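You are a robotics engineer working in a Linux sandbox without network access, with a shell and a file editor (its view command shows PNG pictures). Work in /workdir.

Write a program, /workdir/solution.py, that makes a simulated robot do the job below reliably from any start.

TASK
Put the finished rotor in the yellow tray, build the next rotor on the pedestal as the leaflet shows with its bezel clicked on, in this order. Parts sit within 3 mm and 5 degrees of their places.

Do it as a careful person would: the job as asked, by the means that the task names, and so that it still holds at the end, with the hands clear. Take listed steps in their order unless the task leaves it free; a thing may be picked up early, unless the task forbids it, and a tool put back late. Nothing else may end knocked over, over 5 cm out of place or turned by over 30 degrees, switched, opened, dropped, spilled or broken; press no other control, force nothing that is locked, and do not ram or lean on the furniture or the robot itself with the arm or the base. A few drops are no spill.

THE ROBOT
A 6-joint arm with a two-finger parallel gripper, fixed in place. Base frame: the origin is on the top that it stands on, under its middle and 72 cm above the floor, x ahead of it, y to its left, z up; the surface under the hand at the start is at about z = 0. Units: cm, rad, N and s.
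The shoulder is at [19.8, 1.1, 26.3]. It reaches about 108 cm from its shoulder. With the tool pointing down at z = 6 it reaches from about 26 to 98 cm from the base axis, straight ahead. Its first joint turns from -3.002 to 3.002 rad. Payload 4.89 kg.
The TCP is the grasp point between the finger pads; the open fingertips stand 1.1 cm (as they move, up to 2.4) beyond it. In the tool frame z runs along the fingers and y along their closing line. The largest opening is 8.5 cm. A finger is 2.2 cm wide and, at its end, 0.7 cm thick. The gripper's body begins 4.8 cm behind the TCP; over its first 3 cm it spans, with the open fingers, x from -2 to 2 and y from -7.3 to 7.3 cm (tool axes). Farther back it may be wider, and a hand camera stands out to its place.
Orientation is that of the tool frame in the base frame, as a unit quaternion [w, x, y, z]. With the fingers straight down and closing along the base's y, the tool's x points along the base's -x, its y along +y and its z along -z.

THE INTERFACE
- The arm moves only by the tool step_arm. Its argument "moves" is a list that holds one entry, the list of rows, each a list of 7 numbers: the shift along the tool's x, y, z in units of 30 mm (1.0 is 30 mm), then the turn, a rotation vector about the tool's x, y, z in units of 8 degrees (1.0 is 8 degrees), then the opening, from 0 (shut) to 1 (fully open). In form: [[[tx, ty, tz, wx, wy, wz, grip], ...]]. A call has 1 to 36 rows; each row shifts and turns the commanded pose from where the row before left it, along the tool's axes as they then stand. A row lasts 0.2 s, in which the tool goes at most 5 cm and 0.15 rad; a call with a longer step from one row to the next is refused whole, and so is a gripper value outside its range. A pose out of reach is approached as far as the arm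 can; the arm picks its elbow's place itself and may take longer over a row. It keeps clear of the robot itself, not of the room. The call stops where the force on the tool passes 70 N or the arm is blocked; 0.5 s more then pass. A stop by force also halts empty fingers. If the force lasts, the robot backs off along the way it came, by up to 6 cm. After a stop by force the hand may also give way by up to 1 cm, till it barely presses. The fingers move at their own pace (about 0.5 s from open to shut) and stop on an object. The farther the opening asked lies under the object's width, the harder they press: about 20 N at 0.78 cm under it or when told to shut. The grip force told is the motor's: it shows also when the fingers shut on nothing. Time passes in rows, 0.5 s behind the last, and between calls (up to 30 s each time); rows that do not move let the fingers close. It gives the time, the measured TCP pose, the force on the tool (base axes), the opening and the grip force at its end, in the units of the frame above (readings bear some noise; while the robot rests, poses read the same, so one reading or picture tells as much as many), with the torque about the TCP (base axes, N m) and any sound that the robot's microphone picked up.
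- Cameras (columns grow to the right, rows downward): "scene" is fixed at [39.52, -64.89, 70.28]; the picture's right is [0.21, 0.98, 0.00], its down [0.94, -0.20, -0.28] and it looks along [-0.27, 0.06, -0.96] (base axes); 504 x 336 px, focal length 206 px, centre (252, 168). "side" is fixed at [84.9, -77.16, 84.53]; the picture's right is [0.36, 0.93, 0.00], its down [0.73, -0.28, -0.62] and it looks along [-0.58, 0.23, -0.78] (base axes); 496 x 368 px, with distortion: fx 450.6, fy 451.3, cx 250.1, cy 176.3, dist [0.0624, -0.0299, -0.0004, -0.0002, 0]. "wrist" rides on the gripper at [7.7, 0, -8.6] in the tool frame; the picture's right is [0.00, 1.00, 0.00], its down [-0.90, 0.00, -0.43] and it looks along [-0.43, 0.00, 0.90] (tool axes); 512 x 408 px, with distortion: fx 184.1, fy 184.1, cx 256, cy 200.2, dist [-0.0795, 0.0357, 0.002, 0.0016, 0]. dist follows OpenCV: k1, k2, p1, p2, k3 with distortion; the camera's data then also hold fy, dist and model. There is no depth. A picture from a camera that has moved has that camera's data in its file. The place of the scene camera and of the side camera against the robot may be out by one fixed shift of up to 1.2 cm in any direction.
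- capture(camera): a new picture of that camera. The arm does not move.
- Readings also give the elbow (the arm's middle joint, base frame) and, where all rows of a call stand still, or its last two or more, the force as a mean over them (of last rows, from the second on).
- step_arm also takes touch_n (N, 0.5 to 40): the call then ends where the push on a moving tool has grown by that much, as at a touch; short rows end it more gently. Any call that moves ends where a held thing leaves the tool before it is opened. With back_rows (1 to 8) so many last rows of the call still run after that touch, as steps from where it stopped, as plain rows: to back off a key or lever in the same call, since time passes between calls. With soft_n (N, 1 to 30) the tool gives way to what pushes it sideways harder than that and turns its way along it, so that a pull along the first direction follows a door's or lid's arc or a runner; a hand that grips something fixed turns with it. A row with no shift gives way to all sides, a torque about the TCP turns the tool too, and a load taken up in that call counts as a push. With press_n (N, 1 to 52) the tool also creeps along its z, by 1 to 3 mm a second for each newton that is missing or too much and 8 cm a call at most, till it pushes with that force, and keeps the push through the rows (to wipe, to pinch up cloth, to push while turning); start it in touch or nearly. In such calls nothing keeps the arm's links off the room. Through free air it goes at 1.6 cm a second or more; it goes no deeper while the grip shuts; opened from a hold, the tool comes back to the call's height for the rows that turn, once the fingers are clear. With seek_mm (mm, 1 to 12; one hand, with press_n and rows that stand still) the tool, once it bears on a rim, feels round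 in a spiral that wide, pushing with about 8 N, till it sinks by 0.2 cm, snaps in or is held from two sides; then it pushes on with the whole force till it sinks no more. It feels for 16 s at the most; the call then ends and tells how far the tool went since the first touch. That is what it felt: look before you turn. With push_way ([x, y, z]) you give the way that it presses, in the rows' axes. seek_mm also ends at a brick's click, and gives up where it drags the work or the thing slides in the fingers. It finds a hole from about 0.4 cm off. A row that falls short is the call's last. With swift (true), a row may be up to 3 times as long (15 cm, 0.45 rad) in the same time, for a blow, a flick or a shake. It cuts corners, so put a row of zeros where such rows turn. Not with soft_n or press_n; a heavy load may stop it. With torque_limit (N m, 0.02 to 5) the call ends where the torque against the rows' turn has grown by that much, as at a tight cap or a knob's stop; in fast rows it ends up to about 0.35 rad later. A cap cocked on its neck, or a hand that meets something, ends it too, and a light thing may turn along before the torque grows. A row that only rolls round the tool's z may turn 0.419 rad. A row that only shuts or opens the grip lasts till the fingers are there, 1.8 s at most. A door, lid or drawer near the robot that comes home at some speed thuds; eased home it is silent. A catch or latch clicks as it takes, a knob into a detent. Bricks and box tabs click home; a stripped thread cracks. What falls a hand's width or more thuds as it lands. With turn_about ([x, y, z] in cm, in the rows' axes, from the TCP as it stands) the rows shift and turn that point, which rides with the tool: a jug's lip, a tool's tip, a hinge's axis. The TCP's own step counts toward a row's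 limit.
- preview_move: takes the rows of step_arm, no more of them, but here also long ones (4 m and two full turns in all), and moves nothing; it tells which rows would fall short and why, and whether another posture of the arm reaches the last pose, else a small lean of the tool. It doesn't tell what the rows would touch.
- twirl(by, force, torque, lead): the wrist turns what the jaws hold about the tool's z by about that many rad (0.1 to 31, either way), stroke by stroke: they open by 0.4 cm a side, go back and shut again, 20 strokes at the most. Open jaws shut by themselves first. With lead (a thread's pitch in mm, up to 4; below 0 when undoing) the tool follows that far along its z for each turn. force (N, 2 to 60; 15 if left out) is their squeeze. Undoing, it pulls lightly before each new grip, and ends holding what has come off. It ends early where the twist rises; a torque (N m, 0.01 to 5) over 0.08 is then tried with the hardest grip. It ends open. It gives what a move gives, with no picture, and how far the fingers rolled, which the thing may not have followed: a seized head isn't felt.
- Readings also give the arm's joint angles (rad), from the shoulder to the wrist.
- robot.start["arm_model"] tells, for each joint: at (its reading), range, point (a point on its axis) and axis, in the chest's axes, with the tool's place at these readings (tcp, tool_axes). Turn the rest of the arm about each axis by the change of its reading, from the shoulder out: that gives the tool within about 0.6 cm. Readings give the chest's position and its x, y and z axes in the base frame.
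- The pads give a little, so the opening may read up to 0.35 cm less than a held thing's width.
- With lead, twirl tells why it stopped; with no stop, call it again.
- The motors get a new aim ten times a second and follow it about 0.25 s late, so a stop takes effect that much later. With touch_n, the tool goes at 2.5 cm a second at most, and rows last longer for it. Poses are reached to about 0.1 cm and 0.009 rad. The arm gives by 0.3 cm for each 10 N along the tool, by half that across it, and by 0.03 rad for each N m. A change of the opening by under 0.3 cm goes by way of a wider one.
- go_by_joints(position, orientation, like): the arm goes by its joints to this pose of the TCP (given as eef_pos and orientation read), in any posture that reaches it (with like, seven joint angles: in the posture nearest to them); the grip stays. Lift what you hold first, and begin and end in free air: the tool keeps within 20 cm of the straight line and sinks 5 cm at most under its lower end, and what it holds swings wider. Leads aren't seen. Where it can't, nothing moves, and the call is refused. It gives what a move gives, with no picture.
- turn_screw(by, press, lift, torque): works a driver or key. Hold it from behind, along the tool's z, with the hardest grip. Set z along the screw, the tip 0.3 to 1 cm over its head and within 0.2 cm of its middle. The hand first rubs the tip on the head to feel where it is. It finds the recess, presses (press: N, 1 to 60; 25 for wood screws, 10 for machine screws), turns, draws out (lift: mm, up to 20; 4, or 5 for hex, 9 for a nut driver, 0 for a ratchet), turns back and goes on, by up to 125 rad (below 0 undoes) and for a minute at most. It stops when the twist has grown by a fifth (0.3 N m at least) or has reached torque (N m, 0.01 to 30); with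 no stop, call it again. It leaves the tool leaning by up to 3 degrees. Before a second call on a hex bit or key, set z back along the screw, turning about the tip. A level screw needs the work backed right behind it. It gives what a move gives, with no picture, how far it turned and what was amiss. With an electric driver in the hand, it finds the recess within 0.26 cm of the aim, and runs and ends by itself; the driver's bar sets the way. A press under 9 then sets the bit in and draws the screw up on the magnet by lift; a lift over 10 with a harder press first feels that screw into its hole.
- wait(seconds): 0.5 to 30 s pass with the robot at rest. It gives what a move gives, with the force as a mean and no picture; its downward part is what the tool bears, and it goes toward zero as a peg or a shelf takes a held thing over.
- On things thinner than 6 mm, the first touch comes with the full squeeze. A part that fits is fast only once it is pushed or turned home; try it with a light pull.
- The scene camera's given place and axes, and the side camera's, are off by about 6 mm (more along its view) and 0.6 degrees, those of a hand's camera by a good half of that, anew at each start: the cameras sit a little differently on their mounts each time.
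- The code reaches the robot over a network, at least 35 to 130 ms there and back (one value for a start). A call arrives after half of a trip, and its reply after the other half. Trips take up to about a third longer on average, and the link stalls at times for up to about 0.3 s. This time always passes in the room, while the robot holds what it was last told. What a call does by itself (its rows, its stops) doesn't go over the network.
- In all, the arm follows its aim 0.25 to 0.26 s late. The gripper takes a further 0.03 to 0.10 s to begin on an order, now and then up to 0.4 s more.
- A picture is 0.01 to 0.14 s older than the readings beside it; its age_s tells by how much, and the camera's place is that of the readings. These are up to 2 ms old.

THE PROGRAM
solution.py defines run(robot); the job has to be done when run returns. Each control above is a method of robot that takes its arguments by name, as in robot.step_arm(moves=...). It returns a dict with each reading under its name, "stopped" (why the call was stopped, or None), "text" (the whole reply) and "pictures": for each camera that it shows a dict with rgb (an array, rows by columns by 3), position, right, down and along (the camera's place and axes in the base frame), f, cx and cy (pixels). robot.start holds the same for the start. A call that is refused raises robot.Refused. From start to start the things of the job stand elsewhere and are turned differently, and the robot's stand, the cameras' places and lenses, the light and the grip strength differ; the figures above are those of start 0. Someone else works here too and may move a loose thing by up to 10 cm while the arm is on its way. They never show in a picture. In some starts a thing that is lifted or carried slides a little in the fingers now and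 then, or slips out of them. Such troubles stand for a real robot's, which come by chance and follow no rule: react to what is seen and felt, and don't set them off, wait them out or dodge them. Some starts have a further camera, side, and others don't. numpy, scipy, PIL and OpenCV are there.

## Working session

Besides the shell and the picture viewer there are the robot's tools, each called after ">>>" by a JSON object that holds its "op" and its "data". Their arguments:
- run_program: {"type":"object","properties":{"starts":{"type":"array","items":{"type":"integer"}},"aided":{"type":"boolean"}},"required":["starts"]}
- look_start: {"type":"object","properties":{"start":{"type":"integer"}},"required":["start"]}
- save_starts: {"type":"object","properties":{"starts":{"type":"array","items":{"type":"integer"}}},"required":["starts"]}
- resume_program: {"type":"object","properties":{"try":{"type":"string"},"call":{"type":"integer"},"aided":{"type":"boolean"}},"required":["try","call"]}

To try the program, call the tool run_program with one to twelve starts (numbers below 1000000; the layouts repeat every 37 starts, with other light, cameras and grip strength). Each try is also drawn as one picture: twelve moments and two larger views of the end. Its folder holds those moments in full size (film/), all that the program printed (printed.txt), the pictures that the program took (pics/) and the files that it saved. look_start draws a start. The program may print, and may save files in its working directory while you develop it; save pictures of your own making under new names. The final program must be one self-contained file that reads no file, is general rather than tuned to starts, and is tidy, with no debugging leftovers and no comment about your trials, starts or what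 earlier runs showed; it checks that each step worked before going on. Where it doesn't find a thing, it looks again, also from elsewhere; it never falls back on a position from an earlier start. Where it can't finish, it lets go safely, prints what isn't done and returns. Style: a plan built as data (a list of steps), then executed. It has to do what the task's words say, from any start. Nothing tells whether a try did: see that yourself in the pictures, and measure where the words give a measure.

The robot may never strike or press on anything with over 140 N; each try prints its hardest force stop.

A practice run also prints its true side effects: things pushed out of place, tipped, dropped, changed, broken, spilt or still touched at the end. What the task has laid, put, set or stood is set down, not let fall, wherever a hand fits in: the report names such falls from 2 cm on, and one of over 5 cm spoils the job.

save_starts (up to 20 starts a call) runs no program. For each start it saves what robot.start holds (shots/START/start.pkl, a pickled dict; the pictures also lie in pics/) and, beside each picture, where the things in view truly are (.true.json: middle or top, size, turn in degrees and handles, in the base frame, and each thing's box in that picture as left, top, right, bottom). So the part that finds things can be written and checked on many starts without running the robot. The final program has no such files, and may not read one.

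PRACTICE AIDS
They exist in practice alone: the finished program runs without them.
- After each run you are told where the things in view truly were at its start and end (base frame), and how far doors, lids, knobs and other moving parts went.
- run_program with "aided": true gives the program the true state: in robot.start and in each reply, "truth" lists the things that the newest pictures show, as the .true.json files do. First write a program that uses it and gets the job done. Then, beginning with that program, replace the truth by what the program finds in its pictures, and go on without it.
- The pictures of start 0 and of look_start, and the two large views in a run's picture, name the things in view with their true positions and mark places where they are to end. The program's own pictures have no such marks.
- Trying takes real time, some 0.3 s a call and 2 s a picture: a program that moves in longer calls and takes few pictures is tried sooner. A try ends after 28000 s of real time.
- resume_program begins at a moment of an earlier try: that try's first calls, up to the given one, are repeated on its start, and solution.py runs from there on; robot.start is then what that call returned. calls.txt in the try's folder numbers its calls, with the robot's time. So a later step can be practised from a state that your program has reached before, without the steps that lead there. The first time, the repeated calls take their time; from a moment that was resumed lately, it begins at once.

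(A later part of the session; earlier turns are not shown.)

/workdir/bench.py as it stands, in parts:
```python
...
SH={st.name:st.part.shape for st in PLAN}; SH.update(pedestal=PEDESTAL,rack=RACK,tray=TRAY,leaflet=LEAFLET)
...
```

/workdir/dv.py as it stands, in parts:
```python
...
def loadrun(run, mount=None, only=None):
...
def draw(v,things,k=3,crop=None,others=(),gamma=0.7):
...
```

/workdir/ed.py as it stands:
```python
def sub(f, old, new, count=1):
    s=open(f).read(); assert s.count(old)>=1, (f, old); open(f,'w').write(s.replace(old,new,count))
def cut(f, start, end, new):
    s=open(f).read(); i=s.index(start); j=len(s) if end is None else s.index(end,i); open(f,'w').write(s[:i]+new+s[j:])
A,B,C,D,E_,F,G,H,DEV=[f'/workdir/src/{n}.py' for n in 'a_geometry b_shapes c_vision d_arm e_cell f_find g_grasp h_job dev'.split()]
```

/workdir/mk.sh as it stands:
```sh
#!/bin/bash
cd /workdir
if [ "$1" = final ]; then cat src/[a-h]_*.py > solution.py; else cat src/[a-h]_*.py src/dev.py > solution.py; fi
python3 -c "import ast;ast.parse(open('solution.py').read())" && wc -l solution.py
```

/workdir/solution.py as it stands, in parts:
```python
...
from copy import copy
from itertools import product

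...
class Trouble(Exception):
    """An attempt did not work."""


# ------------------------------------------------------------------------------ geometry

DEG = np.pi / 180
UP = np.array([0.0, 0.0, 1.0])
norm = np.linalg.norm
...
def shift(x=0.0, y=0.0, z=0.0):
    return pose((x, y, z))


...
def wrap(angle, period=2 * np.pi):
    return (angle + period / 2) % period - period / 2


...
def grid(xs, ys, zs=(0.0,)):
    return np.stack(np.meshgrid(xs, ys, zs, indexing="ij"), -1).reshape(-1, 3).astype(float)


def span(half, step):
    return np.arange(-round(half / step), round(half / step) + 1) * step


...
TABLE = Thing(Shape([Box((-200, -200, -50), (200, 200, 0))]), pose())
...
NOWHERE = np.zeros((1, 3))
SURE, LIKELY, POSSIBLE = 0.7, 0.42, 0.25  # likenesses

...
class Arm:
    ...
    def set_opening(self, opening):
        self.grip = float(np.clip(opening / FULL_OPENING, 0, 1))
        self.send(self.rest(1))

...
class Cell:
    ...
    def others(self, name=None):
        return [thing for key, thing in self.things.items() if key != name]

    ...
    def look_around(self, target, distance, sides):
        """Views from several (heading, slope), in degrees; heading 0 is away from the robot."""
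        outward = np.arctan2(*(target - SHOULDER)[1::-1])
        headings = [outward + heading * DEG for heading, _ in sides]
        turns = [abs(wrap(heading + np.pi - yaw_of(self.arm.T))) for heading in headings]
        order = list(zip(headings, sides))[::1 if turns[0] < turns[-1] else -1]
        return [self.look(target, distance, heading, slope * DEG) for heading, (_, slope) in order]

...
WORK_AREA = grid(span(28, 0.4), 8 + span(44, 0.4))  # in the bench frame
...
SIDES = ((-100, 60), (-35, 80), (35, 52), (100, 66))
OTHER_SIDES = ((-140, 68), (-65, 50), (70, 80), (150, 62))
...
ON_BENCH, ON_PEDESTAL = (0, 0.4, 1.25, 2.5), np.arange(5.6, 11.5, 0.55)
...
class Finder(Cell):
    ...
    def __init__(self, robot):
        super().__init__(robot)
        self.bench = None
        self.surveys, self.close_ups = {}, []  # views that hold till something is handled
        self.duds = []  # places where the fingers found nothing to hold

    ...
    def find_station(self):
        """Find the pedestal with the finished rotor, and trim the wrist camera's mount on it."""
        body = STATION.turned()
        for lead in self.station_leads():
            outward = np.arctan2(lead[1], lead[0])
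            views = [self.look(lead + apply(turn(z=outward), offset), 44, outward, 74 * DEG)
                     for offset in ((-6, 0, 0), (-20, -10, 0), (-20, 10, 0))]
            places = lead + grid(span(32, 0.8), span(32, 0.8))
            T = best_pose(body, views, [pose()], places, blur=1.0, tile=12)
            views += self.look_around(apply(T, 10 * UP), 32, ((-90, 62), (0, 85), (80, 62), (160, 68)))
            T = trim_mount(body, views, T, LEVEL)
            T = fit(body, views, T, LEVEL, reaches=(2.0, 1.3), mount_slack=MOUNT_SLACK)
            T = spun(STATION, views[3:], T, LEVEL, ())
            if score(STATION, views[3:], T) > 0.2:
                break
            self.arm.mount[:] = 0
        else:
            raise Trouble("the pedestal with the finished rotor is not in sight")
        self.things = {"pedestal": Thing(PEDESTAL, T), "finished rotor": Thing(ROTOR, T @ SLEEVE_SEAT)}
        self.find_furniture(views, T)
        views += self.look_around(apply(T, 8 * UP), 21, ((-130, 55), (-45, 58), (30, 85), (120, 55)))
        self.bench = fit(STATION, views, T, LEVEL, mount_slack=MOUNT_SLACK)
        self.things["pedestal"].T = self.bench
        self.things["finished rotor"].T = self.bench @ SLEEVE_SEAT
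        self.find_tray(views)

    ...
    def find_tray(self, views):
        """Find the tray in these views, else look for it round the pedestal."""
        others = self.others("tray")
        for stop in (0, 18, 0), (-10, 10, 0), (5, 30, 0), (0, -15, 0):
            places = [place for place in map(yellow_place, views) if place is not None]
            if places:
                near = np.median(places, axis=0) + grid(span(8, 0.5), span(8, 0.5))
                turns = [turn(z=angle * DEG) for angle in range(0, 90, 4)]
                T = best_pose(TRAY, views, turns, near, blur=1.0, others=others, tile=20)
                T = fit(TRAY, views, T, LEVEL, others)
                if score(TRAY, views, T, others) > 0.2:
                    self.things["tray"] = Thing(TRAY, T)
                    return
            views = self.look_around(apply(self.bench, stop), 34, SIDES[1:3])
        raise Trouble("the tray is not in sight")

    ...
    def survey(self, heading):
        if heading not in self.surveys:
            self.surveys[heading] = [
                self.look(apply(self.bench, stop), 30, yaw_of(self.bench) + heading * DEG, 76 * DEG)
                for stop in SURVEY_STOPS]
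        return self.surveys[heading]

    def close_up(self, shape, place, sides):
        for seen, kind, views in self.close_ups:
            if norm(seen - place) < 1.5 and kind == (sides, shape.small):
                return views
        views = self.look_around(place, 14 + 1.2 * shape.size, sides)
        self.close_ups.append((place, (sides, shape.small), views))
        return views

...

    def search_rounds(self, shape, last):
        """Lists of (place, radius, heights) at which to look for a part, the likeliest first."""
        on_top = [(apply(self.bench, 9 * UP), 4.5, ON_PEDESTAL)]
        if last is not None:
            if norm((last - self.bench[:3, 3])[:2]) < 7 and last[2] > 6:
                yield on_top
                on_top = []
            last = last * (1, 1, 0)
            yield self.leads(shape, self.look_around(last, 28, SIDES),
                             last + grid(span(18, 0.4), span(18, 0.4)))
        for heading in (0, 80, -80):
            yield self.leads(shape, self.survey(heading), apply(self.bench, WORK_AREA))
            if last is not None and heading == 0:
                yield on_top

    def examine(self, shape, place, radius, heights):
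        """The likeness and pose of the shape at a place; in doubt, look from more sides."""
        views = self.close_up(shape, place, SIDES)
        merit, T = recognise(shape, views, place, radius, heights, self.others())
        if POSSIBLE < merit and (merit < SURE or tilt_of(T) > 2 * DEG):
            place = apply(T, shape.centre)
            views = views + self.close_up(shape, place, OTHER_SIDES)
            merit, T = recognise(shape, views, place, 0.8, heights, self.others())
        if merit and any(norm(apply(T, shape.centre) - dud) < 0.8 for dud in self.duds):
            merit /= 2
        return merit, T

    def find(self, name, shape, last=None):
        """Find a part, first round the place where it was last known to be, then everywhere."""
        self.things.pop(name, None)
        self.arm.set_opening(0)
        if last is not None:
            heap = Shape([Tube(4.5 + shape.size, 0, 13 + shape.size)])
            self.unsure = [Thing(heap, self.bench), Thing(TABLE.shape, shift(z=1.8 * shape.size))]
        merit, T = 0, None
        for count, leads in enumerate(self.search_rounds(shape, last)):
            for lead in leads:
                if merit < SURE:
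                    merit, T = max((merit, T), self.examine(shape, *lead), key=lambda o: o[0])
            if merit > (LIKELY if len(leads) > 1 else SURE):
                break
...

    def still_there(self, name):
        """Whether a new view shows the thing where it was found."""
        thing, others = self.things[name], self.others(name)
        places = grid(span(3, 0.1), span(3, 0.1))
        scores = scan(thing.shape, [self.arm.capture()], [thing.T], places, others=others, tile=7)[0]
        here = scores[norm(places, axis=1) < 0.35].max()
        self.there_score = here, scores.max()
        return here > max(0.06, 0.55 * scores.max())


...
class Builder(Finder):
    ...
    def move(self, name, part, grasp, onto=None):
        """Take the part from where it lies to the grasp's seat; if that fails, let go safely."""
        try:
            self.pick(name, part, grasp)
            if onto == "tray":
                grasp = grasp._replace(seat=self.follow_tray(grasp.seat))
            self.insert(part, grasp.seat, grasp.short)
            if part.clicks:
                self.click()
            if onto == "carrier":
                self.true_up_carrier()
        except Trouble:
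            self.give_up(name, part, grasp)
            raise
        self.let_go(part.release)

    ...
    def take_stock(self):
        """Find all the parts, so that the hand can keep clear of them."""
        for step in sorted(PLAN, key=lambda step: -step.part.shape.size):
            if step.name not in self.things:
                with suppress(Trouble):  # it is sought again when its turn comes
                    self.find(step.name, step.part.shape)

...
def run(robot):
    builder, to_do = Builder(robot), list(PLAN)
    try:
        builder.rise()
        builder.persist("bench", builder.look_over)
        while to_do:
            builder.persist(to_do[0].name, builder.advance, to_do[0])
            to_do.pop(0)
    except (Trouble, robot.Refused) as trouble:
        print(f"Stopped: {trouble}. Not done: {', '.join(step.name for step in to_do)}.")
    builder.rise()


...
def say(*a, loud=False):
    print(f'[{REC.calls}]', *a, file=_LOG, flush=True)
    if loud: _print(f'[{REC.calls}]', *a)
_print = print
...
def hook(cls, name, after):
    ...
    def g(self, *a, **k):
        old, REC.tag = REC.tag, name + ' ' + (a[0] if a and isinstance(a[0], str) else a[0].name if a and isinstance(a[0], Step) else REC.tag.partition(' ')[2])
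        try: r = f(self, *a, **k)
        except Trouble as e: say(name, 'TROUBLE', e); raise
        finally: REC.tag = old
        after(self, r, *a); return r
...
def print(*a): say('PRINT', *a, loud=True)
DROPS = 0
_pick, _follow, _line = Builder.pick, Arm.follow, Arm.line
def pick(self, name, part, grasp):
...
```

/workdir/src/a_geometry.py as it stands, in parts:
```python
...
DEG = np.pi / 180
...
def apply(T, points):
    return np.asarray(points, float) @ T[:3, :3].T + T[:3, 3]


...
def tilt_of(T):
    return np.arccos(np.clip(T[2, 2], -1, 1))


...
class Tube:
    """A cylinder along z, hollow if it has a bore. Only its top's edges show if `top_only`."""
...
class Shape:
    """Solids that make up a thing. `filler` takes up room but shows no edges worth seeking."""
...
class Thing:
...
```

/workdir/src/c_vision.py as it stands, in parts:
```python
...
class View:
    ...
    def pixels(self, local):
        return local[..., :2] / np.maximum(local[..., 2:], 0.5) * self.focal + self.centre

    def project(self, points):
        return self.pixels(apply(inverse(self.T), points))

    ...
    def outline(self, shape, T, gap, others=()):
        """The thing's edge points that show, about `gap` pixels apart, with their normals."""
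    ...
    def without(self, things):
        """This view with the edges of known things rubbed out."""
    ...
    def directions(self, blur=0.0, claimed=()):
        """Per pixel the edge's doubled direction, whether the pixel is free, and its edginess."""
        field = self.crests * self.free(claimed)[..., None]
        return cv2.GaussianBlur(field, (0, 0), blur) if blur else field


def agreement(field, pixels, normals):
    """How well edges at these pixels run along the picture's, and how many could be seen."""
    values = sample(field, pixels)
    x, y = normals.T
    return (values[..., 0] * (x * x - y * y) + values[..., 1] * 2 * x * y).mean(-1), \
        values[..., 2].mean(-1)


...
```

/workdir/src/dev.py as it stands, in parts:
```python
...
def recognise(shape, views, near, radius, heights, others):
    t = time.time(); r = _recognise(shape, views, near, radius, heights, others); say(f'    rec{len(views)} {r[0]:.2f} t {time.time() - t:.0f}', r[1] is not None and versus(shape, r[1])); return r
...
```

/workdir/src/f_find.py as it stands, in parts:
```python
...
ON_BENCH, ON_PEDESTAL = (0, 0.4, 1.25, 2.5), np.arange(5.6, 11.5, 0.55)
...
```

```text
truly, at the start (base frame, cm): finished rotor middle [54.0, -26.8, 9.5], turned -180.0 degrees; yellow tray top [73.0, -25.8, 0.4], turned 180.0 degrees; aluminium sleeve middle [36.9, -18.8, 2.1], turned -78.0 degrees; moulded carrier middle [30.1, -36.4, 2.4], turned -143.0 degrees; drive stud middle [45.2, -37.4, 1.5], turned -64.0 degrees; drive stud middle [88.6, -22.5, 1.5], turned -48.0 degrees; drive stud middle [56.0, -33.3, 1.5], turned 100.0 degrees; steel hub middle [65.1, -44.5, 2.2], turned -74.0 degrees; tabbed bezel middle [90.7, -45.9, 1.4], turned 19.0 degrees; leaflet middle [56.7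, -58.5, 13.3], turned -180.0 degrees; filter bowl middle [12.0, -37.8, 4.7], turned 180.0 degrees
truly, at the end (base frame, cm): finished rotor middle [54.0, -26.8, 9.5], turned -180.0 degrees; yellow tray top [73.0, -25.8, 0.4], turned 180.0 degrees; aluminium sleeve middle [36.9, -18.8, 2.1], turned -78.0 degrees; moulded carrier middle [30.1, -36.4, 2.4], turned -143.0 degrees; drive stud middle [45.2, -37.4, 1.5], turned -64.0 degrees; drive stud middle [88.6, -22.5, 1.5], turned -48.0 degrees; drive stud middle [56.0, -33.3, 1.5], turned 100.0 degrees; steel hub middle [65.1, -44.5, 2.2], turned -74.0 degrees; tabbed bezel middle [90.7, -45.9, 1.4], turned 19.0 degrees; yellow tray middle [73.0, -25.8, 1.0], turned 180.0 degrees; leaflet middle [56.7, -58.5, 13.3], turned -180.0 degrees
^^^^^^^^^^^^^^^^^^^^^^^^^^^^^^^^^^^^^^^^^^^^^^^^^^^^^^^^^^^^^^^^^^^^^^^^^^^^^^^^^^^^^^^^^^^^^^^^^^^^^^^^^^^^^^^^^^^^^^^^^^
  File "solution.py", line 1461, in say
    print(f'[{REC.calls}]', *a, file=_LOG, flush=True)
    ~~~~~^^^^^^^^^^^^^^^^^^^^^^^^^^^^^^^^^^^^^^^^^^^^^
TypeError: print() got an unexpected keyword argument 'file'
Traceback (most recent call last):
  File "solution.py", line 1534, in run
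    try: _run(REC)
         ~~~~^^^^^
  File "solution.py", line 1447, in run
    builder.persist("bench", builder.look_over)
    ~~~~~~~~~~~~~~~^^^^^^^^^^^^^^^^^^^^^^^^^^^^
  File "solution.py", line 1435, in persist
    if attempt(*arguments):
       ~~~~~~~^^^^^^^^^^^^
  File "solution.py", line 1411, in look_over
    self.find_station()
    ~~~~~~~~~~~~~~~~~^^
  File "solution.py", line 1499, in g
    after(self, r, *a); return r
    ~~~~~^^^^^^^^^^^^^
  File "solution.py", line 1501, in <lambda>
    hook(Builder, 'find_station', lambda s, r: say('station', versus(ROTOR, s.things['finished rotor'].T), 'mount', s.arm.mount * [1, 1, 1, 100, 100, 100], 'rack', (inverse(s.bench) @ s.things['rack'].T)[:2, 3], 'leaf', (inverse(s.bench) @ s.things['leaflet'].T)[:2, 3], 'tray', (inverse(s.bench) @ s.things['tray'].T)[:2, 3]))
                                               ~~~^^^^^^^^^^^^^^^^^^^^^^^^^^^^^^^^^^^^^^^^^^^^^^^^^^^^^^^^^^^^^^^^^^^^^^^^^^^^^^^^^^^^^^^^^^^^^^^^^^^^^^^^^^^^^^^^^^^^^^^^^^^^^^^^^^^^^^^^^^^^^^^^^^^^^^^^^^^^^^^^^^^^^^^^^^^^^^^^^^^^^^^^^^^^^^^^^^^^^^^^^^^^^^^^^^^^^^^^^^^^^^^^^^^^^^^^^^^^^^^^^^^^^^^^^^^^^^^^^^^^^^^^^^^^^^^^^^^^
  File "solution.py", line 1461, in say
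    print(f'[{REC.calls}]', *a, file=_LOG, flush=True)
    ~~~~~^^^^^^^^^^^^^^^^^^^^^^^^^^^^^^^^^^^^^^^^^^^^^
TypeError: print() got an unexpected keyword argument 'file'

During handling of the above exception, another exception occurred:

Traceback (most recent call last):
  File "solution.py", line 1535, in run
    except Exception: traceback.print_exc(); say(traceback.format_exc())
                                             ~~~^^^^^^^^^^^^^^^^^^^^^^^^
  File "solution.py", line 1461, in say
    print(f'[{REC.calls}]', *a, file=_LOG, flush=True)
    ~~~~~^^^^^^^^^^^^^^^^^^^^^^^^^^^^^^^^^^^^^^^^^^^^^
TypeError: print() got an unexpected keyword argument 'file'

start 3: the program crashed; ended at 48 s after 24 calls; force stops 0; side effects: none; picture: runs/026_start3/film.png
truly, at the start (base frame, cm): finished rotor middle [64.0, -26.8, 9.5], turned -180.0 degrees; yellow tray top [78.8, -24.3, 0.4], turned 3.0 degrees; aluminium sleeve middle [39.7, -15.9, 2.1], turned -142.0 degrees; moulded carrier middle [41.2, -38.5, 2.4], turned -8.0 degrees; drive stud middle [59.9, -38.7, 1.5], turned -159.0 degrees; drive stud middle [68.9, -11.7, 1.5], turned 98.0 degrees; drive stud middle [75.2, -35.4, 1.5], turned 80.0 degrees; steel hub middle [96.1, -39.5, 2.2], turned -147.0 degrees; tabbed bezel middle [97.2, -16.5, 1.4], turned -5.0 degrees
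truly, at the end (base frame, cm): finished rotor middle [64.0, -26.8, 9.5], turned -180.0 degrees; yellow tray top [78.8, -24.3, 0.4], turned 3.0 degrees; aluminium sleeve middle [39.7, -15.9, 2.1], turned -142.0 degrees; moulded carrier middle [41.2, -38.5, 2.4], turned -8.0 degrees; drive stud middle [59.9, -38.7, 1.5], turned -159.0 degrees; drive stud middle [68.9, -11.7, 1.5], turned 98.0 degrees; drive stud middle [75.2, -35.4, 1.5], turned 80.0 degrees; steel hub middle [96.1, -39.5, 2.2], turned -147.0 degrees; tabbed bezel middle [97.2, -16.5, 1.4], turned -5.0 degrees; yellow tray middle [78.8, -24.3, 1.0], turned 3.0 degrees; leaflet middle [75.4, -58.0, 13.3], turned 178.0 degrees
^^^^^^^^^^^^^^^^^^^^^^^^^^^^^^^^^^^^^^^^^^^^^^^^^^^^^^^^^^^^^^^^^^^^^^^^^^^^^^^^^^^^^^^^^^^^^^^^^^^^^^^^^^^^^^^^^^^^^^^^^^
  File "solution.py", line 1461, in say
    print(f'[{REC.calls}]', *a, file=_LOG, flush=True)
    ~~~~~^^^^^^^^^^^^^^^^^^^^^^^^^^^^^^^^^^^^^^^^^^^^^
TypeError: print() got an unexpected keyword argument 'file'
Traceback (most recent call last):
  File "solution.py", line 1534, in run
    try: _run(REC)
         ~~~~^^^^^
  File "solution.py", line 1447, in run
    builder.persist("bench", builder.look_over)
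    ~~~~~~~~~~~~~~~^^^^^^^^^^^^^^^^^^^^^^^^^^^^
  File "solution.py", line 1435, in persist
    if attempt(*arguments):
       ~~~~~~~^^^^^^^^^^^^
  File "solution.py", line 1411, in look_over
    self.find_station()
    ~~~~~~~~~~~~~~~~~^^
  File "solution.py", line 1499, in g
    after(self, r, *a); return r
    ~~~~~^^^^^^^^^^^^^
  File "solution.py", line 1501, in <lambda>
    hook(Builder, 'find_station', lambda s, r: say('station', versus(ROTOR, s.things['finished rotor'].T), 'mount', s.arm.mount * [1, 1, 1, 100, 100, 100], 'rack', (inverse(s.bench) @ s.things['rack'].T)[:2, 3], 'leaf', (inverse(s.bench) @ s.things['leaflet'].T)[:2, 3], 'tray', (inverse(s.bench) @ s.things['tray'].T)[:2, 3]))
                                               ~~~^^^^^^^^^^^^^^^^^^^^^^^^^^^^^^^^^^^^^^^^^^^^^^^^^^^^^^^^^^^^^^^^^^^^^^^^^^^^^^^^^^^^^^^^^^^^^^^^^^^^^^^^^^^^^^^^^^^^^^^^^^^^^^^^^^^^^^^^^^^^^^^^^^^^^^^^^^^^^^^^^^^^^^^^^^^^^^^^^^^^^^^^^^^^^^^^^^^^^^^^^^^^^^^^^^^^^^^^^^^^^^^^^^^^^^^^^^^^^^^^^^^^^^^^^^^^^^^^^^^^^^^^^^^^^^^^^^^^
  File "solution.py", line 1461, in say
    print(f'[{REC.calls}]', *a, file=_LOG, flush=True)
    ~~~~~^^^^^^^^^^^^^^^^^^^^^^^^^^^^^^^^^^^^^^^^^^^^^
TypeError: print() got an unexpected keyword argument 'file'

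During handling of the above exception, another exception occurred:

Traceback (most recent call last):
  File "solution.py", line 1535, in run
    except Exception: traceback.print_exc(); say(traceback.format_exc())
                                             ~~~^^^^^^^^^^^^^^^^^^^^^^^^
  File "solution.py", line 1461, in say
    print(f'[{REC.calls}]', *a, file=_LOG, flush=True)
    ~~~~~^^^^^^^^^^^^^^^^^^^^^^^^^^^^^^^^^^^^^^^^^^^^^
TypeError: print() got an unexpected keyword argument 'file'

start 6: the program crashed; ended at 50 s after 24 calls; force stops 0; side effects: none; picture: runs/026_start6/film.png
truly, at the start (base frame, cm): finished rotor middle [54.0, -26.8, 9.5], turned -180.0 degrees; yellow tray top [74.9, -27.3, 0.4], turned -106.0 degrees; aluminium sleeve middle [54.9, -7.0, 2.1], turned -93.0 degrees; moulded carrier middle [40.8, -34.7, 2.4], turned -76.0 degrees; drive stud middle [62.4, -16.8, 1.5], turned -36.0 degrees; drive stud middle [55.1, -39.9, 1.5], turned 55.0 degrees; drive stud middle [82.8, -42.3, 1.5], turned -58.0 degrees; steel hub middle [26.3, -31.9, 2.2], turned -124.0 degrees; tabbed bezel middle [93.1, -29.4, 1.4], turned 109.0 degrees
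truly, at the end (base frame, cm): finished rotor middle [54.0, -26.8, 9.5], turned -180.0 degrees; yellow tray top [74.9, -27.3, 0.4], turned -106.0 degrees; aluminium sleeve middle [54.9, -7.0, 2.1], turned -93.0 degrees; moulded carrier middle [40.8, -34.7, 2.4], turned -76.0 degrees; drive stud middle [62.4, -16.8, 1.5], turned -36.0 degrees; drive stud middle [55.1, -39.9, 1.5], turned 55.0 degrees; drive stud middle [82.8, -42.3, 1.5], turned -58.0 degrees; steel hub middle [26.3, -31.9, 2.2], turned -124.0 degrees; tabbed bezel middle [93.1, -29.4, 1.4], turned 109.0 degrees; yellow tray middle [74.9, -27.3, 1.0], turned -106.0 degrees; leaflet middle [67.5, -55.8, 13.3], turned 177.0 degrees
^^^^^^^^^^^^^^^^^^^^^^^^^^^^^^^^^^^^^^^^^^^^^^^^^^^^^^^^^^^^^^^^^^^^^^^^^^^^^^^^^^^^^^^^^^^^^^^^^^^^^^^^^^^^^^^^^^^^^^^^^^
  File "solution.py", line 1461, in say
    print(f'[{REC.calls}]', *a, file=_LOG, flush=True)
    ~~~~~^^^^^^^^^^^^^^^^^^^^^^^^^^^^^^^^^^^^^^^^^^^^^
TypeError: print() got an unexpected keyword argument 'file'
Traceback (most recent call last):
  File "solution.py", line 1534, in run
    try: _run(REC)
         ~~~~^^^^^
  File "solution.py", line 1447, in run
    builder.persist("bench", builder.look_over)
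    ~~~~~~~~~~~~~~~^^^^^^^^^^^^^^^^^^^^^^^^^^^^
  File "solution.py", line 1435, in persist
    if attempt(*arguments):
       ~~~~~~~^^^^^^^^^^^^
  File "solution.py", line 1411, in look_over
    self.find_station()
    ~~~~~~~~~~~~~~~~~^^
  File "solution.py", line 1499, in g
    after(self, r, *a); return r
    ~~~~~^^^^^^^^^^^^^
  File "solution.py", line 1501, in <lambda>
    hook(Builder, 'find_station', lambda s, r: say('station', versus(ROTOR, s.things['finished rotor'].T), 'mount', s.arm.mount * [1, 1, 1, 100, 100, 100], 'rack', (inverse(s.bench) @ s.things['rack'].T)[:2, 3], 'leaf', (inverse(s.bench) @ s.things['leaflet'].T)[:2, 3], 'tray', (inverse(s.bench) @ s.things['tray'].T)[:2, 3]))
                                               ~~~^^^^^^^^^^^^^^^^^^^^^^^^^^^^^^^^^^^^^^^^^^^^^^^^^^^^^^^^^^^^^^^^^^^^^^^^^^^^^^^^^^^^^^^^^^^^^^^^^^^^^^^^^^^^^^^^^^^^^^^^^^^^^^^^^^^^^^^^^^^^^^^^^^^^^^^^^^^^^^^^^^^^^^^^^^^^^^^^^^^^^^^^^^^^^^^^^^^^^^^^^^^^^^^^^^^^^^^^^^^^^^^^^^^^^^^^^^^^^^^^^^^^^^^^^^^^^^^^^^^^^^^^^^^^^^^^^^^^
  File "solution.py", line 1461, in say
    print(f'[{REC.calls}]', *a, file=_LOG, flush=True)
    ~~~~~^^^^^^^^^^^^^^^^^^^^^^^^^^^^^^^^^^^^^^^^^^^^^
TypeError: print() got an unexpected keyword argument 'file'

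During handling of the above exception, another exception occurred:

Traceback (most recent call last):
  File "solution.py", line 1535, in run
    except Exception: traceback.print_exc(); say(traceback.format_exc())
                                             ~~~^^^^^^^^^^^^^^^^^^^^^^^^
  File "solution.py", line 1461, in say
    print(f'[{REC.calls}]', *a, file=_LOG, flush=True)
    ~~~~~^^^^^^^^^^^^^^^^^^^^^^^^^^^^^^^^^^^^^^^^^^^^^
TypeError: print() got an unexpected keyword argument 'file'
```

```bash
cd /workdir && python3 - <<'E'
from ed import *
sub(DEV,"    print(f'[{REC.calls}]', *a, file=_LOG","    _print(f'[{REC.calls}]', *a, file=_LOG")
sub(DEV,"traceback.print_exc(); say(traceback.format_exc())","say(traceback.format_exc()); _print('EXC', traceback.format_exc()[-200:])")
E
./mk.sh; rm -rf runs/026_*; python3 -m pyflakes solution.py 2>/dev/null | head
```

```text
1536 solution.py
```

>>> {"op": "run_program", "data": {"starts": [7,9], "aided": true}}

```text
start 7: the program ran to its end; ended at 1573 s after 673 calls; force stops 0; side effects: none; picture: runs/027_start7/film.png
truly, at the start (base frame, cm): finished rotor middle [60.7, 29.8, 9.5], turned -135.0 degrees; yellow tray top [68.4, 48.8, 0.4], turned 117.0 degrees; aluminium sleeve middle [39.9, 28.2, 2.1], turned 73.0 degrees; moulded carrier middle [58.9, 15.1, 2.4], turned 85.0 degrees; drive stud middle [77.3, 35.5, 1.5], turned -49.0 degrees; drive stud middle [53.8, 39.3, 1.5], turned -13.0 degrees; drive stud middle [61.7, 38.5, 1.2], turned -26.0 degrees; steel hub middle [82.4, 42.8, 2.2], turned 77.0 degrees; tabbed bezel middle [89.2, 57.0, 1.4], turned -93.0 degrees; leaflet middle [79.3, 6.7, 13.3], turned -139.0 degrees; filter bowl middle [38.7, -7.6, 4.7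], turned -135.0 degrees; baffle nut middle [29.6, 1.6, 0.8], turned -135.0 degrees
truly, at the end (base frame, cm): finished rotor middle [68.5, 48.4, 4.3], turned 176.0 degrees; yellow tray top [68.4, 48.8, 0.4], turned 117.0 degrees; aluminium sleeve middle [60.7, 29.8, 7.7], turned 68.0 degrees; moulded carrier middle [60.7, 29.8, 8.7], turned 105.0 degrees; drive stud middle [61.5, 32.6, 9.1], turned 12.0 degrees; drive stud middle [62.8, 27.7, 9.1], turned -76.0 degrees; drive stud middle [61.7, 38.5, 1.2], turned -26.0 degrees; steel hub middle [82.4, 42.8, 2.2], turned 77.0 degrees; tabbed bezel middle [89.2, 57.0, 1.4], turned -93.0 degrees; yellow tray middle [68.4, 48.8, 1.0], turned 117.0 degrees
[657] PRINT third stud: it is not in sight
[659] PRINT third stud: it is not in sight
[661] PRINT third stud: it is not in sight
[663] PRINT third stud: it is not in sight
[665] PRINT third stud: it is not in sight
[667] PRINT third stud: it is not in sight
[669] PRINT third stud: it is not in sight
[671] PRINT third stud: it is not in sight
[672] PRINT Stopped: no success with the third stud. Not done: third stud, hub, bezel.
[673] end 1573.1 pics 280 real 2534

start 9: the program ran to its end; ended at 582 s after 327 calls; force stops 0; side effects: none; picture: runs/027_start9/film.png
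truly, at the start (base frame, cm): finished rotor middle [54.0, -26.8, 9.5], turned -180.0 degrees; yellow tray top [68.4, -24.8, 0.4], turned 94.0 degrees; aluminium sleeve middle [44.1, -5.8, 2.1], turned -139.0 degrees; moulded carrier middle [34.8, -35.7, 2.4], turned 33.0 degrees; drive stud middle [87.5, -47.0, 1.5], turned 126.0 degrees; drive stud middle [82.7, -33.8, 1.5], turned 29.0 degrees; drive stud middle [46.9, -34.9, 1.5], turned 124.0 degrees; steel hub middle [84.8, -24.7, 2.2], turned 166.0 degrees; tabbed bezel middle [96.9, -30.6, 1.4], turned -101.0 degrees; yellow tray middle [68.4, -24.8, 1.0], turned 94.0 degrees
truly, at the end (base frame, cm): finished rotor middle [68.0, -25.1, 4.3], turned 155.0 degrees; yellow tray top [68.4, -24.8, 0.4], turned 94.0 degrees; aluminium sleeve middle [54.0, -26.8, 7.7], turned -131.0 degrees; moulded carrier middle [54.0, -26.8, 8.7], turned 60.0 degrees; drive stud middle [51.5, -25.4, 9.1], turned -86.0 degrees; drive stud middle [54.0, -29.7, 9.1], turned -33.0 degrees; drive stud middle [56.5, -25.4, 9.1], turned -135.0 degrees; steel hub middle [54.0, -26.8, 11.3], turned 147.0 degrees; tabbed bezel middle [54.0, -26.8, 11.0], turned 60.0 degrees; yellow tray middle [68.4, -24.8, 1.0], turned 94.0 degrees; leaflet middle [62.5, -55.2, 13.3], turned 180.0 degrees
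[327] end 581.8 pics 89 real 637
```

```bash
cd /workdir && grep -n "rec\|find" runs/027_start7/dev.txt | sed -n 1,50p | cut -c1-110 | sed -E 's/ +/ /g; s/ dyaw.*//'
```

```text
2:[58] rec4 0.99 t 0 at [89.16 57.03 1.31] err [-0.04 0.03 -0.08] tilt 0.0/0
3:[58] find bezel at [89.16 57.03 1.31] err [-0.04 0.03 -0.08] tilt 0.0/0
4:[67] rec4 1.11 t 0 at [39.85 28.16 2.1 ] err [-0.05 -0.04 0. ] tilt 0.0/0
5:[67] find sleeve at [39.85 28.16 2.1 ] err [-0.05 -0.04 0. ] tilt 0.0/0
6:[76] rec4 1.50 t 1 at [58.85 15.08 2.41] err [-0.05 -0.02 0.01] tilt 0.0/0
7:[76] find carrier at [58.85 15.08 2.41] err [-0.05 -0.02 0.01] tilt 0.0/0
8:[85] rec4 2.71 t 0 at [82.43 42.8 2.15] err [ 0.03 -0. -0.05] tilt 0.0/0
9:[85] find hub at [82.43 42.8 2.15] err [ 0.03 -0. -0.05] tilt 0.0/0
10:[94] rec4 1.15 t 1 at [53.78 39.27 1.5 ] err [-0.02 -0.03 0. ] tilt 0.0/0
11:[94] find first stud at [53.78 39.27 1.5 ] err [-0.02 -0.03 0. ] tilt 0.0/0
12:[103] rec4 1.02 t 1 at [77.29 35.48 1.5 ] err [-0.01 -0.02 0. ] tilt 0.0/0
13:[103] find second stud at [77.29 35.48 1.5 ] err [-0.01 -0.02 0. ] tilt 0.0/0
14:[112] rec4 0.05 t 5 at [63.21 39.15 1.01] err [ 1.51 0.65 -0.19] tilt 77.7/116
15:[120] rec4 0.04 t 5 at [78.43 35.31 1.45] err [ 1.13 -0.19 -0.05] tilt 170.6/0
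16:[128] rec4 0.00 t 4 False
17:[136] rec4 0.15 t 3 at [110.56 54.78 1.51] err [33.26 19.28 0.01] tilt 145.6/0
18:[144] rec4 0.01 t 4 at [58.56 10.25 3.82] err [ -3.14 -28.25 2.62] tilt 13.4/116
19:[152] rec4 0.00 t 5 False
20:[160] rec4 0.12 t 3 at [102.18 61.99 1.92] err [24.88 26.49 0.42] tilt 142.9/0
21:[168] rec4 0.00 t 5 False
22:[200] rec4 0.00 t 4 False
23:[200] rec4 0.05 t 5 at [63.21 39.15 1.01] err [ 1.51 0.65 -0.19] tilt 77.7/116
24:[208] rec4 0.00 t 3 False
25:[216] rec4 0.00 t 3 False
26:[224] rec4 0.00 t 3 False
27:[224] rec4 0.03 t 4 at [55.4 38.66 0.68] err [ 1.6 -0.64 -0.82] tilt 90.0/0
28:[232] rec4 0.00 t 3 False
29:[240] rec4 0.00 t 3 False
30:[265] rec4 0.00 t 4 at [54.18 38.11 1.55] err [ 0.38 -1.19 0.05] tilt 138.5/0
31:[265] rec4 0.00 t 3 False
32:[265] rec4 0.09 t 5 at [62.08 38.41 0.68] err [ 0.38 -0.09 -0.52] tilt 90.0/116
33:[273] rec4 0.00 t 4 False
34:[281] rec4 0.00 t 4 False
35:[281] rec4 0.18 t 2 at [110.95 54.9 1.44] err [33.65 19.4 -0.06] tilt 151.6/0
36:[289] rec4 0.00 t 4 False
37:[297] rec4 0.00 t 3 False
38:[297] find TROUBLE it is not in sight
67:[464] rec4 0.39 t 4 at [61.67 38.45 1.1 ] err [-0.03 -0.05 -0.1 ] tilt 112.9/116
68:[472] rec8 0.31 t 6 at [61.69 38.5 1.2 ] err [-0.01 0. 0. ] tilt 118.5/116
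69:[480] rec4 0.00 t 3 False
70:[488] rec4 0.17 t 2 at [109.27 56.6 0.51] err [47.57 18.1 -0.69] tilt 77.7/116
71:[496] rec4 0.00 t 4 False
72:[504] rec4 0.14 t 2 at [102.55 62.22 1.77] err [40.85 23.72 0.57] tilt 144.6/116
73:[512] rec4 0.00 t 4 False
74:[520] rec4 0.00 t 4 False
75:[528] rec4 0.00 t 3 False
76:[552] rec4 0.41 t 4 at [61.67 38.45 1.11] err [-0.03 -0.05 -0.09] tilt 112.8/116
77:[552] rec8 0.31 t 6 at [61.69 38.5 1.2 ] err [-0.01 0. 0. ] tilt 118.4/116
78:[560] rec4 0.01 t 2 at [64.25 4.36 1.83] err [ 1.45 -23.34 -7.27] tilt 154.7/0
79:[568] rec4 0.00 t 3 False
```

```bash
cd /workdir && cat > t29.py <<'E'
exec(open('bench.py').read().split("if __name__")[0])
run,lo,hi=sys.argv[1],int(sys.argv[2]),int(sys.argv[3])
V=loadrun(run,None,only=lambda e:lo<=e['call']<=hi); name=V[0].tag[5:]; sh=SH[name]
oth=[Thing(SH[n],T) for n,T in V[0].e['things'].items() if n!=name]
t=time.time(); m,T=recognise(sh,V,np.array(eval(sys.argv[4]),float),0.8,ON_BENCH,oth); print(m,time.time()-t,apply(T,sh.centre),tilt_of(T)/DEG)
W=[v.without(oth) for v in V]
for v in W:
    points, normals = v.outline(sh, T, 1.0, oth); field, pixels = v.directions(), v.project(apply(T, points))
    x, y = (pixels - v.project(apply(T, sh.centre))).T; sec=(np.arctan2(y, x) // (60 * DEG)).astype(int) % 6
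    print([ '%.2f/%d'%(lambda a,s:(a/(s+1e-6),s*(sec==k).sum()))(*agreement(field,pixels[sec==k],normals[sec==k])) if (sec==k).any() else '-' for k in range(6)])
cv2.imwrite('tmp/a.png',np.vstack([np.hstack([draw(v,[(sh,T)],k=3,crop=28,others=oth) for v in V]),np.hstack([draw(v,[(Shape([Tube(0.01,1.5,1.51)]),T)],k=3,crop=28) for v in V])]))
E
python3 t29.py 027_start7 457 472 "(61.7,38.5,1.2)"
```

```text
0.27495071556533845 6.231148958206177 [61.706 38.517  1.198] 119.23000191159734
['0.42/32', '0.08/19', '0.87/2', '0.37/8', '0.12/21', '0.15/31']
['0.33/31', '0.01/32', '0.15/18', '0.64/4', '0.13/6', '0.29/21']
['0.15/29', '0.13/15', '0.12/32', '0.51/15', '0.37/4', '0.15/24']
['-0.00/13', '0.17/11', '0.11/33', '0.39/29', '0.17/28', '0.00/4']
['0.87/0', '-0.01/8', '-0.08/24', '0.06/28', '0.46/27', '0.11/23']
['0.03/10', '0.10/24', '0.54/31', '0.40/32', '0.19/17', '0.34/4']
['0.40/31', '0.11/21', '0.75/5', '0.65/5', '0.22/21', '0.10/31']
['-0.05/20', '0.00/0', '0.00/0', '-0.02/16', '0.02/26', '0.19/25']
```

View /workdir/tmp/a.png

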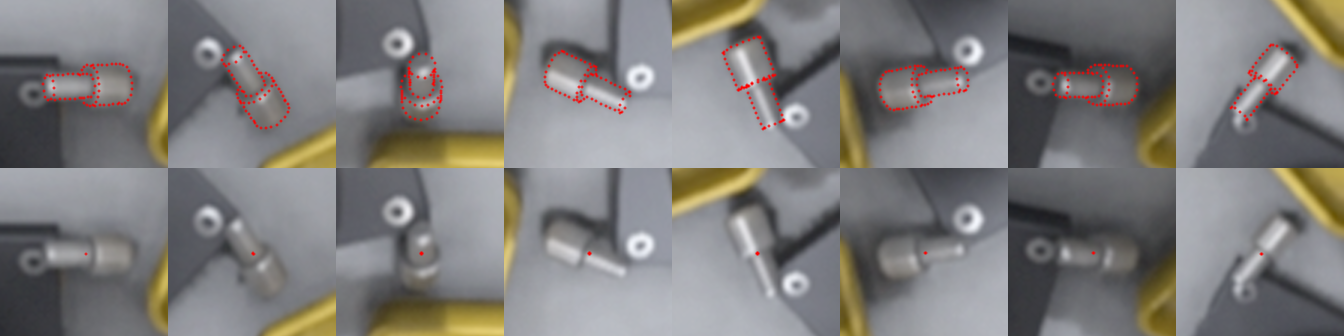

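```bash
cd /workdir && python3 - <<'E'
from ed import *
sub(C,"SURE, LIKELY, POSSIBLE = 0.7, 0.42, 0.25  # likenesses","SURE, LIKELY, POSSIBLE, FAINT = 0.7, 0.42, 0.24, 0.15  # likenesses")
cut(F,"    def search_rounds","    def still_there",'''    def search_rounds(self, shape, last):
        """Lists of (place, radius, heights) to look at, each with the likeness that will do."""
        on_top = [(apply(self.bench, 9 * UP), 4.5, ON_PEDESTAL)]
        if last is not None:
            if norm((last - self.bench[:3, 3])[:2]) < 7 and last[2] > 6:
                yield on_top, SURE
                on_top = []
            last = last * (1, 1, 0)
            views = self.look_around(last, 28, SIDES)
            yield self.leads(shape, views, last + grid(span(18, 0.4), span(18, 0.4))), LIKELY
        for heading in (0, 80, -80):
            leads = self.leads(shape, self.survey(heading), apply(self.bench, WORK_AREA))
            yield leads + (on_top if last is not None and not heading else []), POSSIBLE
            self.close_ups, self.swing = [], self.swing + 0.6

    def examine(self, shape, place, radius, heights):
        """The likeness and pose of the shape at a place; in doubt, look from more sides."""
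        views = self.close_up(shape, place, SIDES)
        merit, T = recognise(shape, views, place, radius, heights, self.others())
        if merit > FAINT and (merit < SURE or tilt_of(T) > 2 * DEG):
            place = apply(T, shape.centre)
            views = views + self.close_up(shape, place, OTHER_SIDES)
            merit, T = recognise(shape, views, place, 0.8, heights, self.others())
        for dud in self.duds:
            if merit and norm(apply(T, shape.centre) - dud) < 0.8:
                merit *= 0.7
        return merit, T

    def find(self, name, shape, last=None, rounds=None):
        """Find a part, first round the place where it was last known to be, then everywhere."""
        self.things.pop(name, None)
        self.arm.set_opening(0)
        if last is not None:
            heap = Shape([Tube(4.5 + shape.size, 0, 13 + shape.size)])
            self.unsure = [Thing(heap, self.bench), Thing(TABLE.shape, shift(z=1.8 * shape.size))]
        best = 0, None
        for leads, enough in islice(self.search_rounds(shape, last), rounds):
            for lead in leads:
                if best[0] < SURE:
                    best = max(best, self.examine(shape, *lead), key=lambda option: option[0])
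            if best[0] > enough:
                self.things[name], self.unsure = Thing(shape, best[1]), []
                return
        raise NotFound(f"the {name} is not in sight")

''')
sub(F,"        views = self.look_around(place, 14 + 1.2 * shape.size, sides)\n","        views = self.look_around(place, 14 + 1.2 * shape.size, np.add(sides, (self.swing, 0)))\n")
sub(F,"self.close_ups, self.swing = [], self.swing + 0.6","self.close_ups, self.swing = [], wrap(self.swing + 25, 80)")
sub(F,"        self.duds = []","        self.swing = 0  # degrees by which the close-ups are turned, to see things anew\n        self.duds = []")
sub(A,"from itertools import product","from itertools import islice, product")
sub(A,'''    """An attempt did not work."""
''','''    """An attempt did not work."""


class NotFound(Exception):
    """A thing could not be found from anywhere."""
''')
sub(F,'raise Trouble("the pedestal with','raise NotFound("the pedestal with')
sub(F,'raise Trouble("the tray is not','raise NotFound("the tray is not')
sub(H,"""with suppress(Trouble):  # it is sought again when its turn comes
                    self.find(step.name, step.part.shape)""","""with suppress(NotFound):  # it is sought again when its turn comes
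                    self.find(step.name, step.part.shape, rounds=1)""")
sub(H,"    except (Trouble, robot.Refused) as trouble:\n        print(f\"Stopped","    except (Trouble, NotFound, robot.Refused) as trouble:\n        print(f\"Stopped")
sub(H,"""        except Trouble:
            self.give_up""","""        except (Trouble, NotFound, self.robot.Refused):
            self.give_up""")
sub(DEV,"except Trouble as e: say","except (Trouble, NotFound) as e: say")
sub(DEV,"DROPS = 0\n","DROPS = 0.35\n")
E
./mk.sh; python3 - <<'E'
exec(open('/workdir/solution.py').read().split('# ---- development')[0])
print('ok')
E
```

```text
1541 solution.py
ok
```

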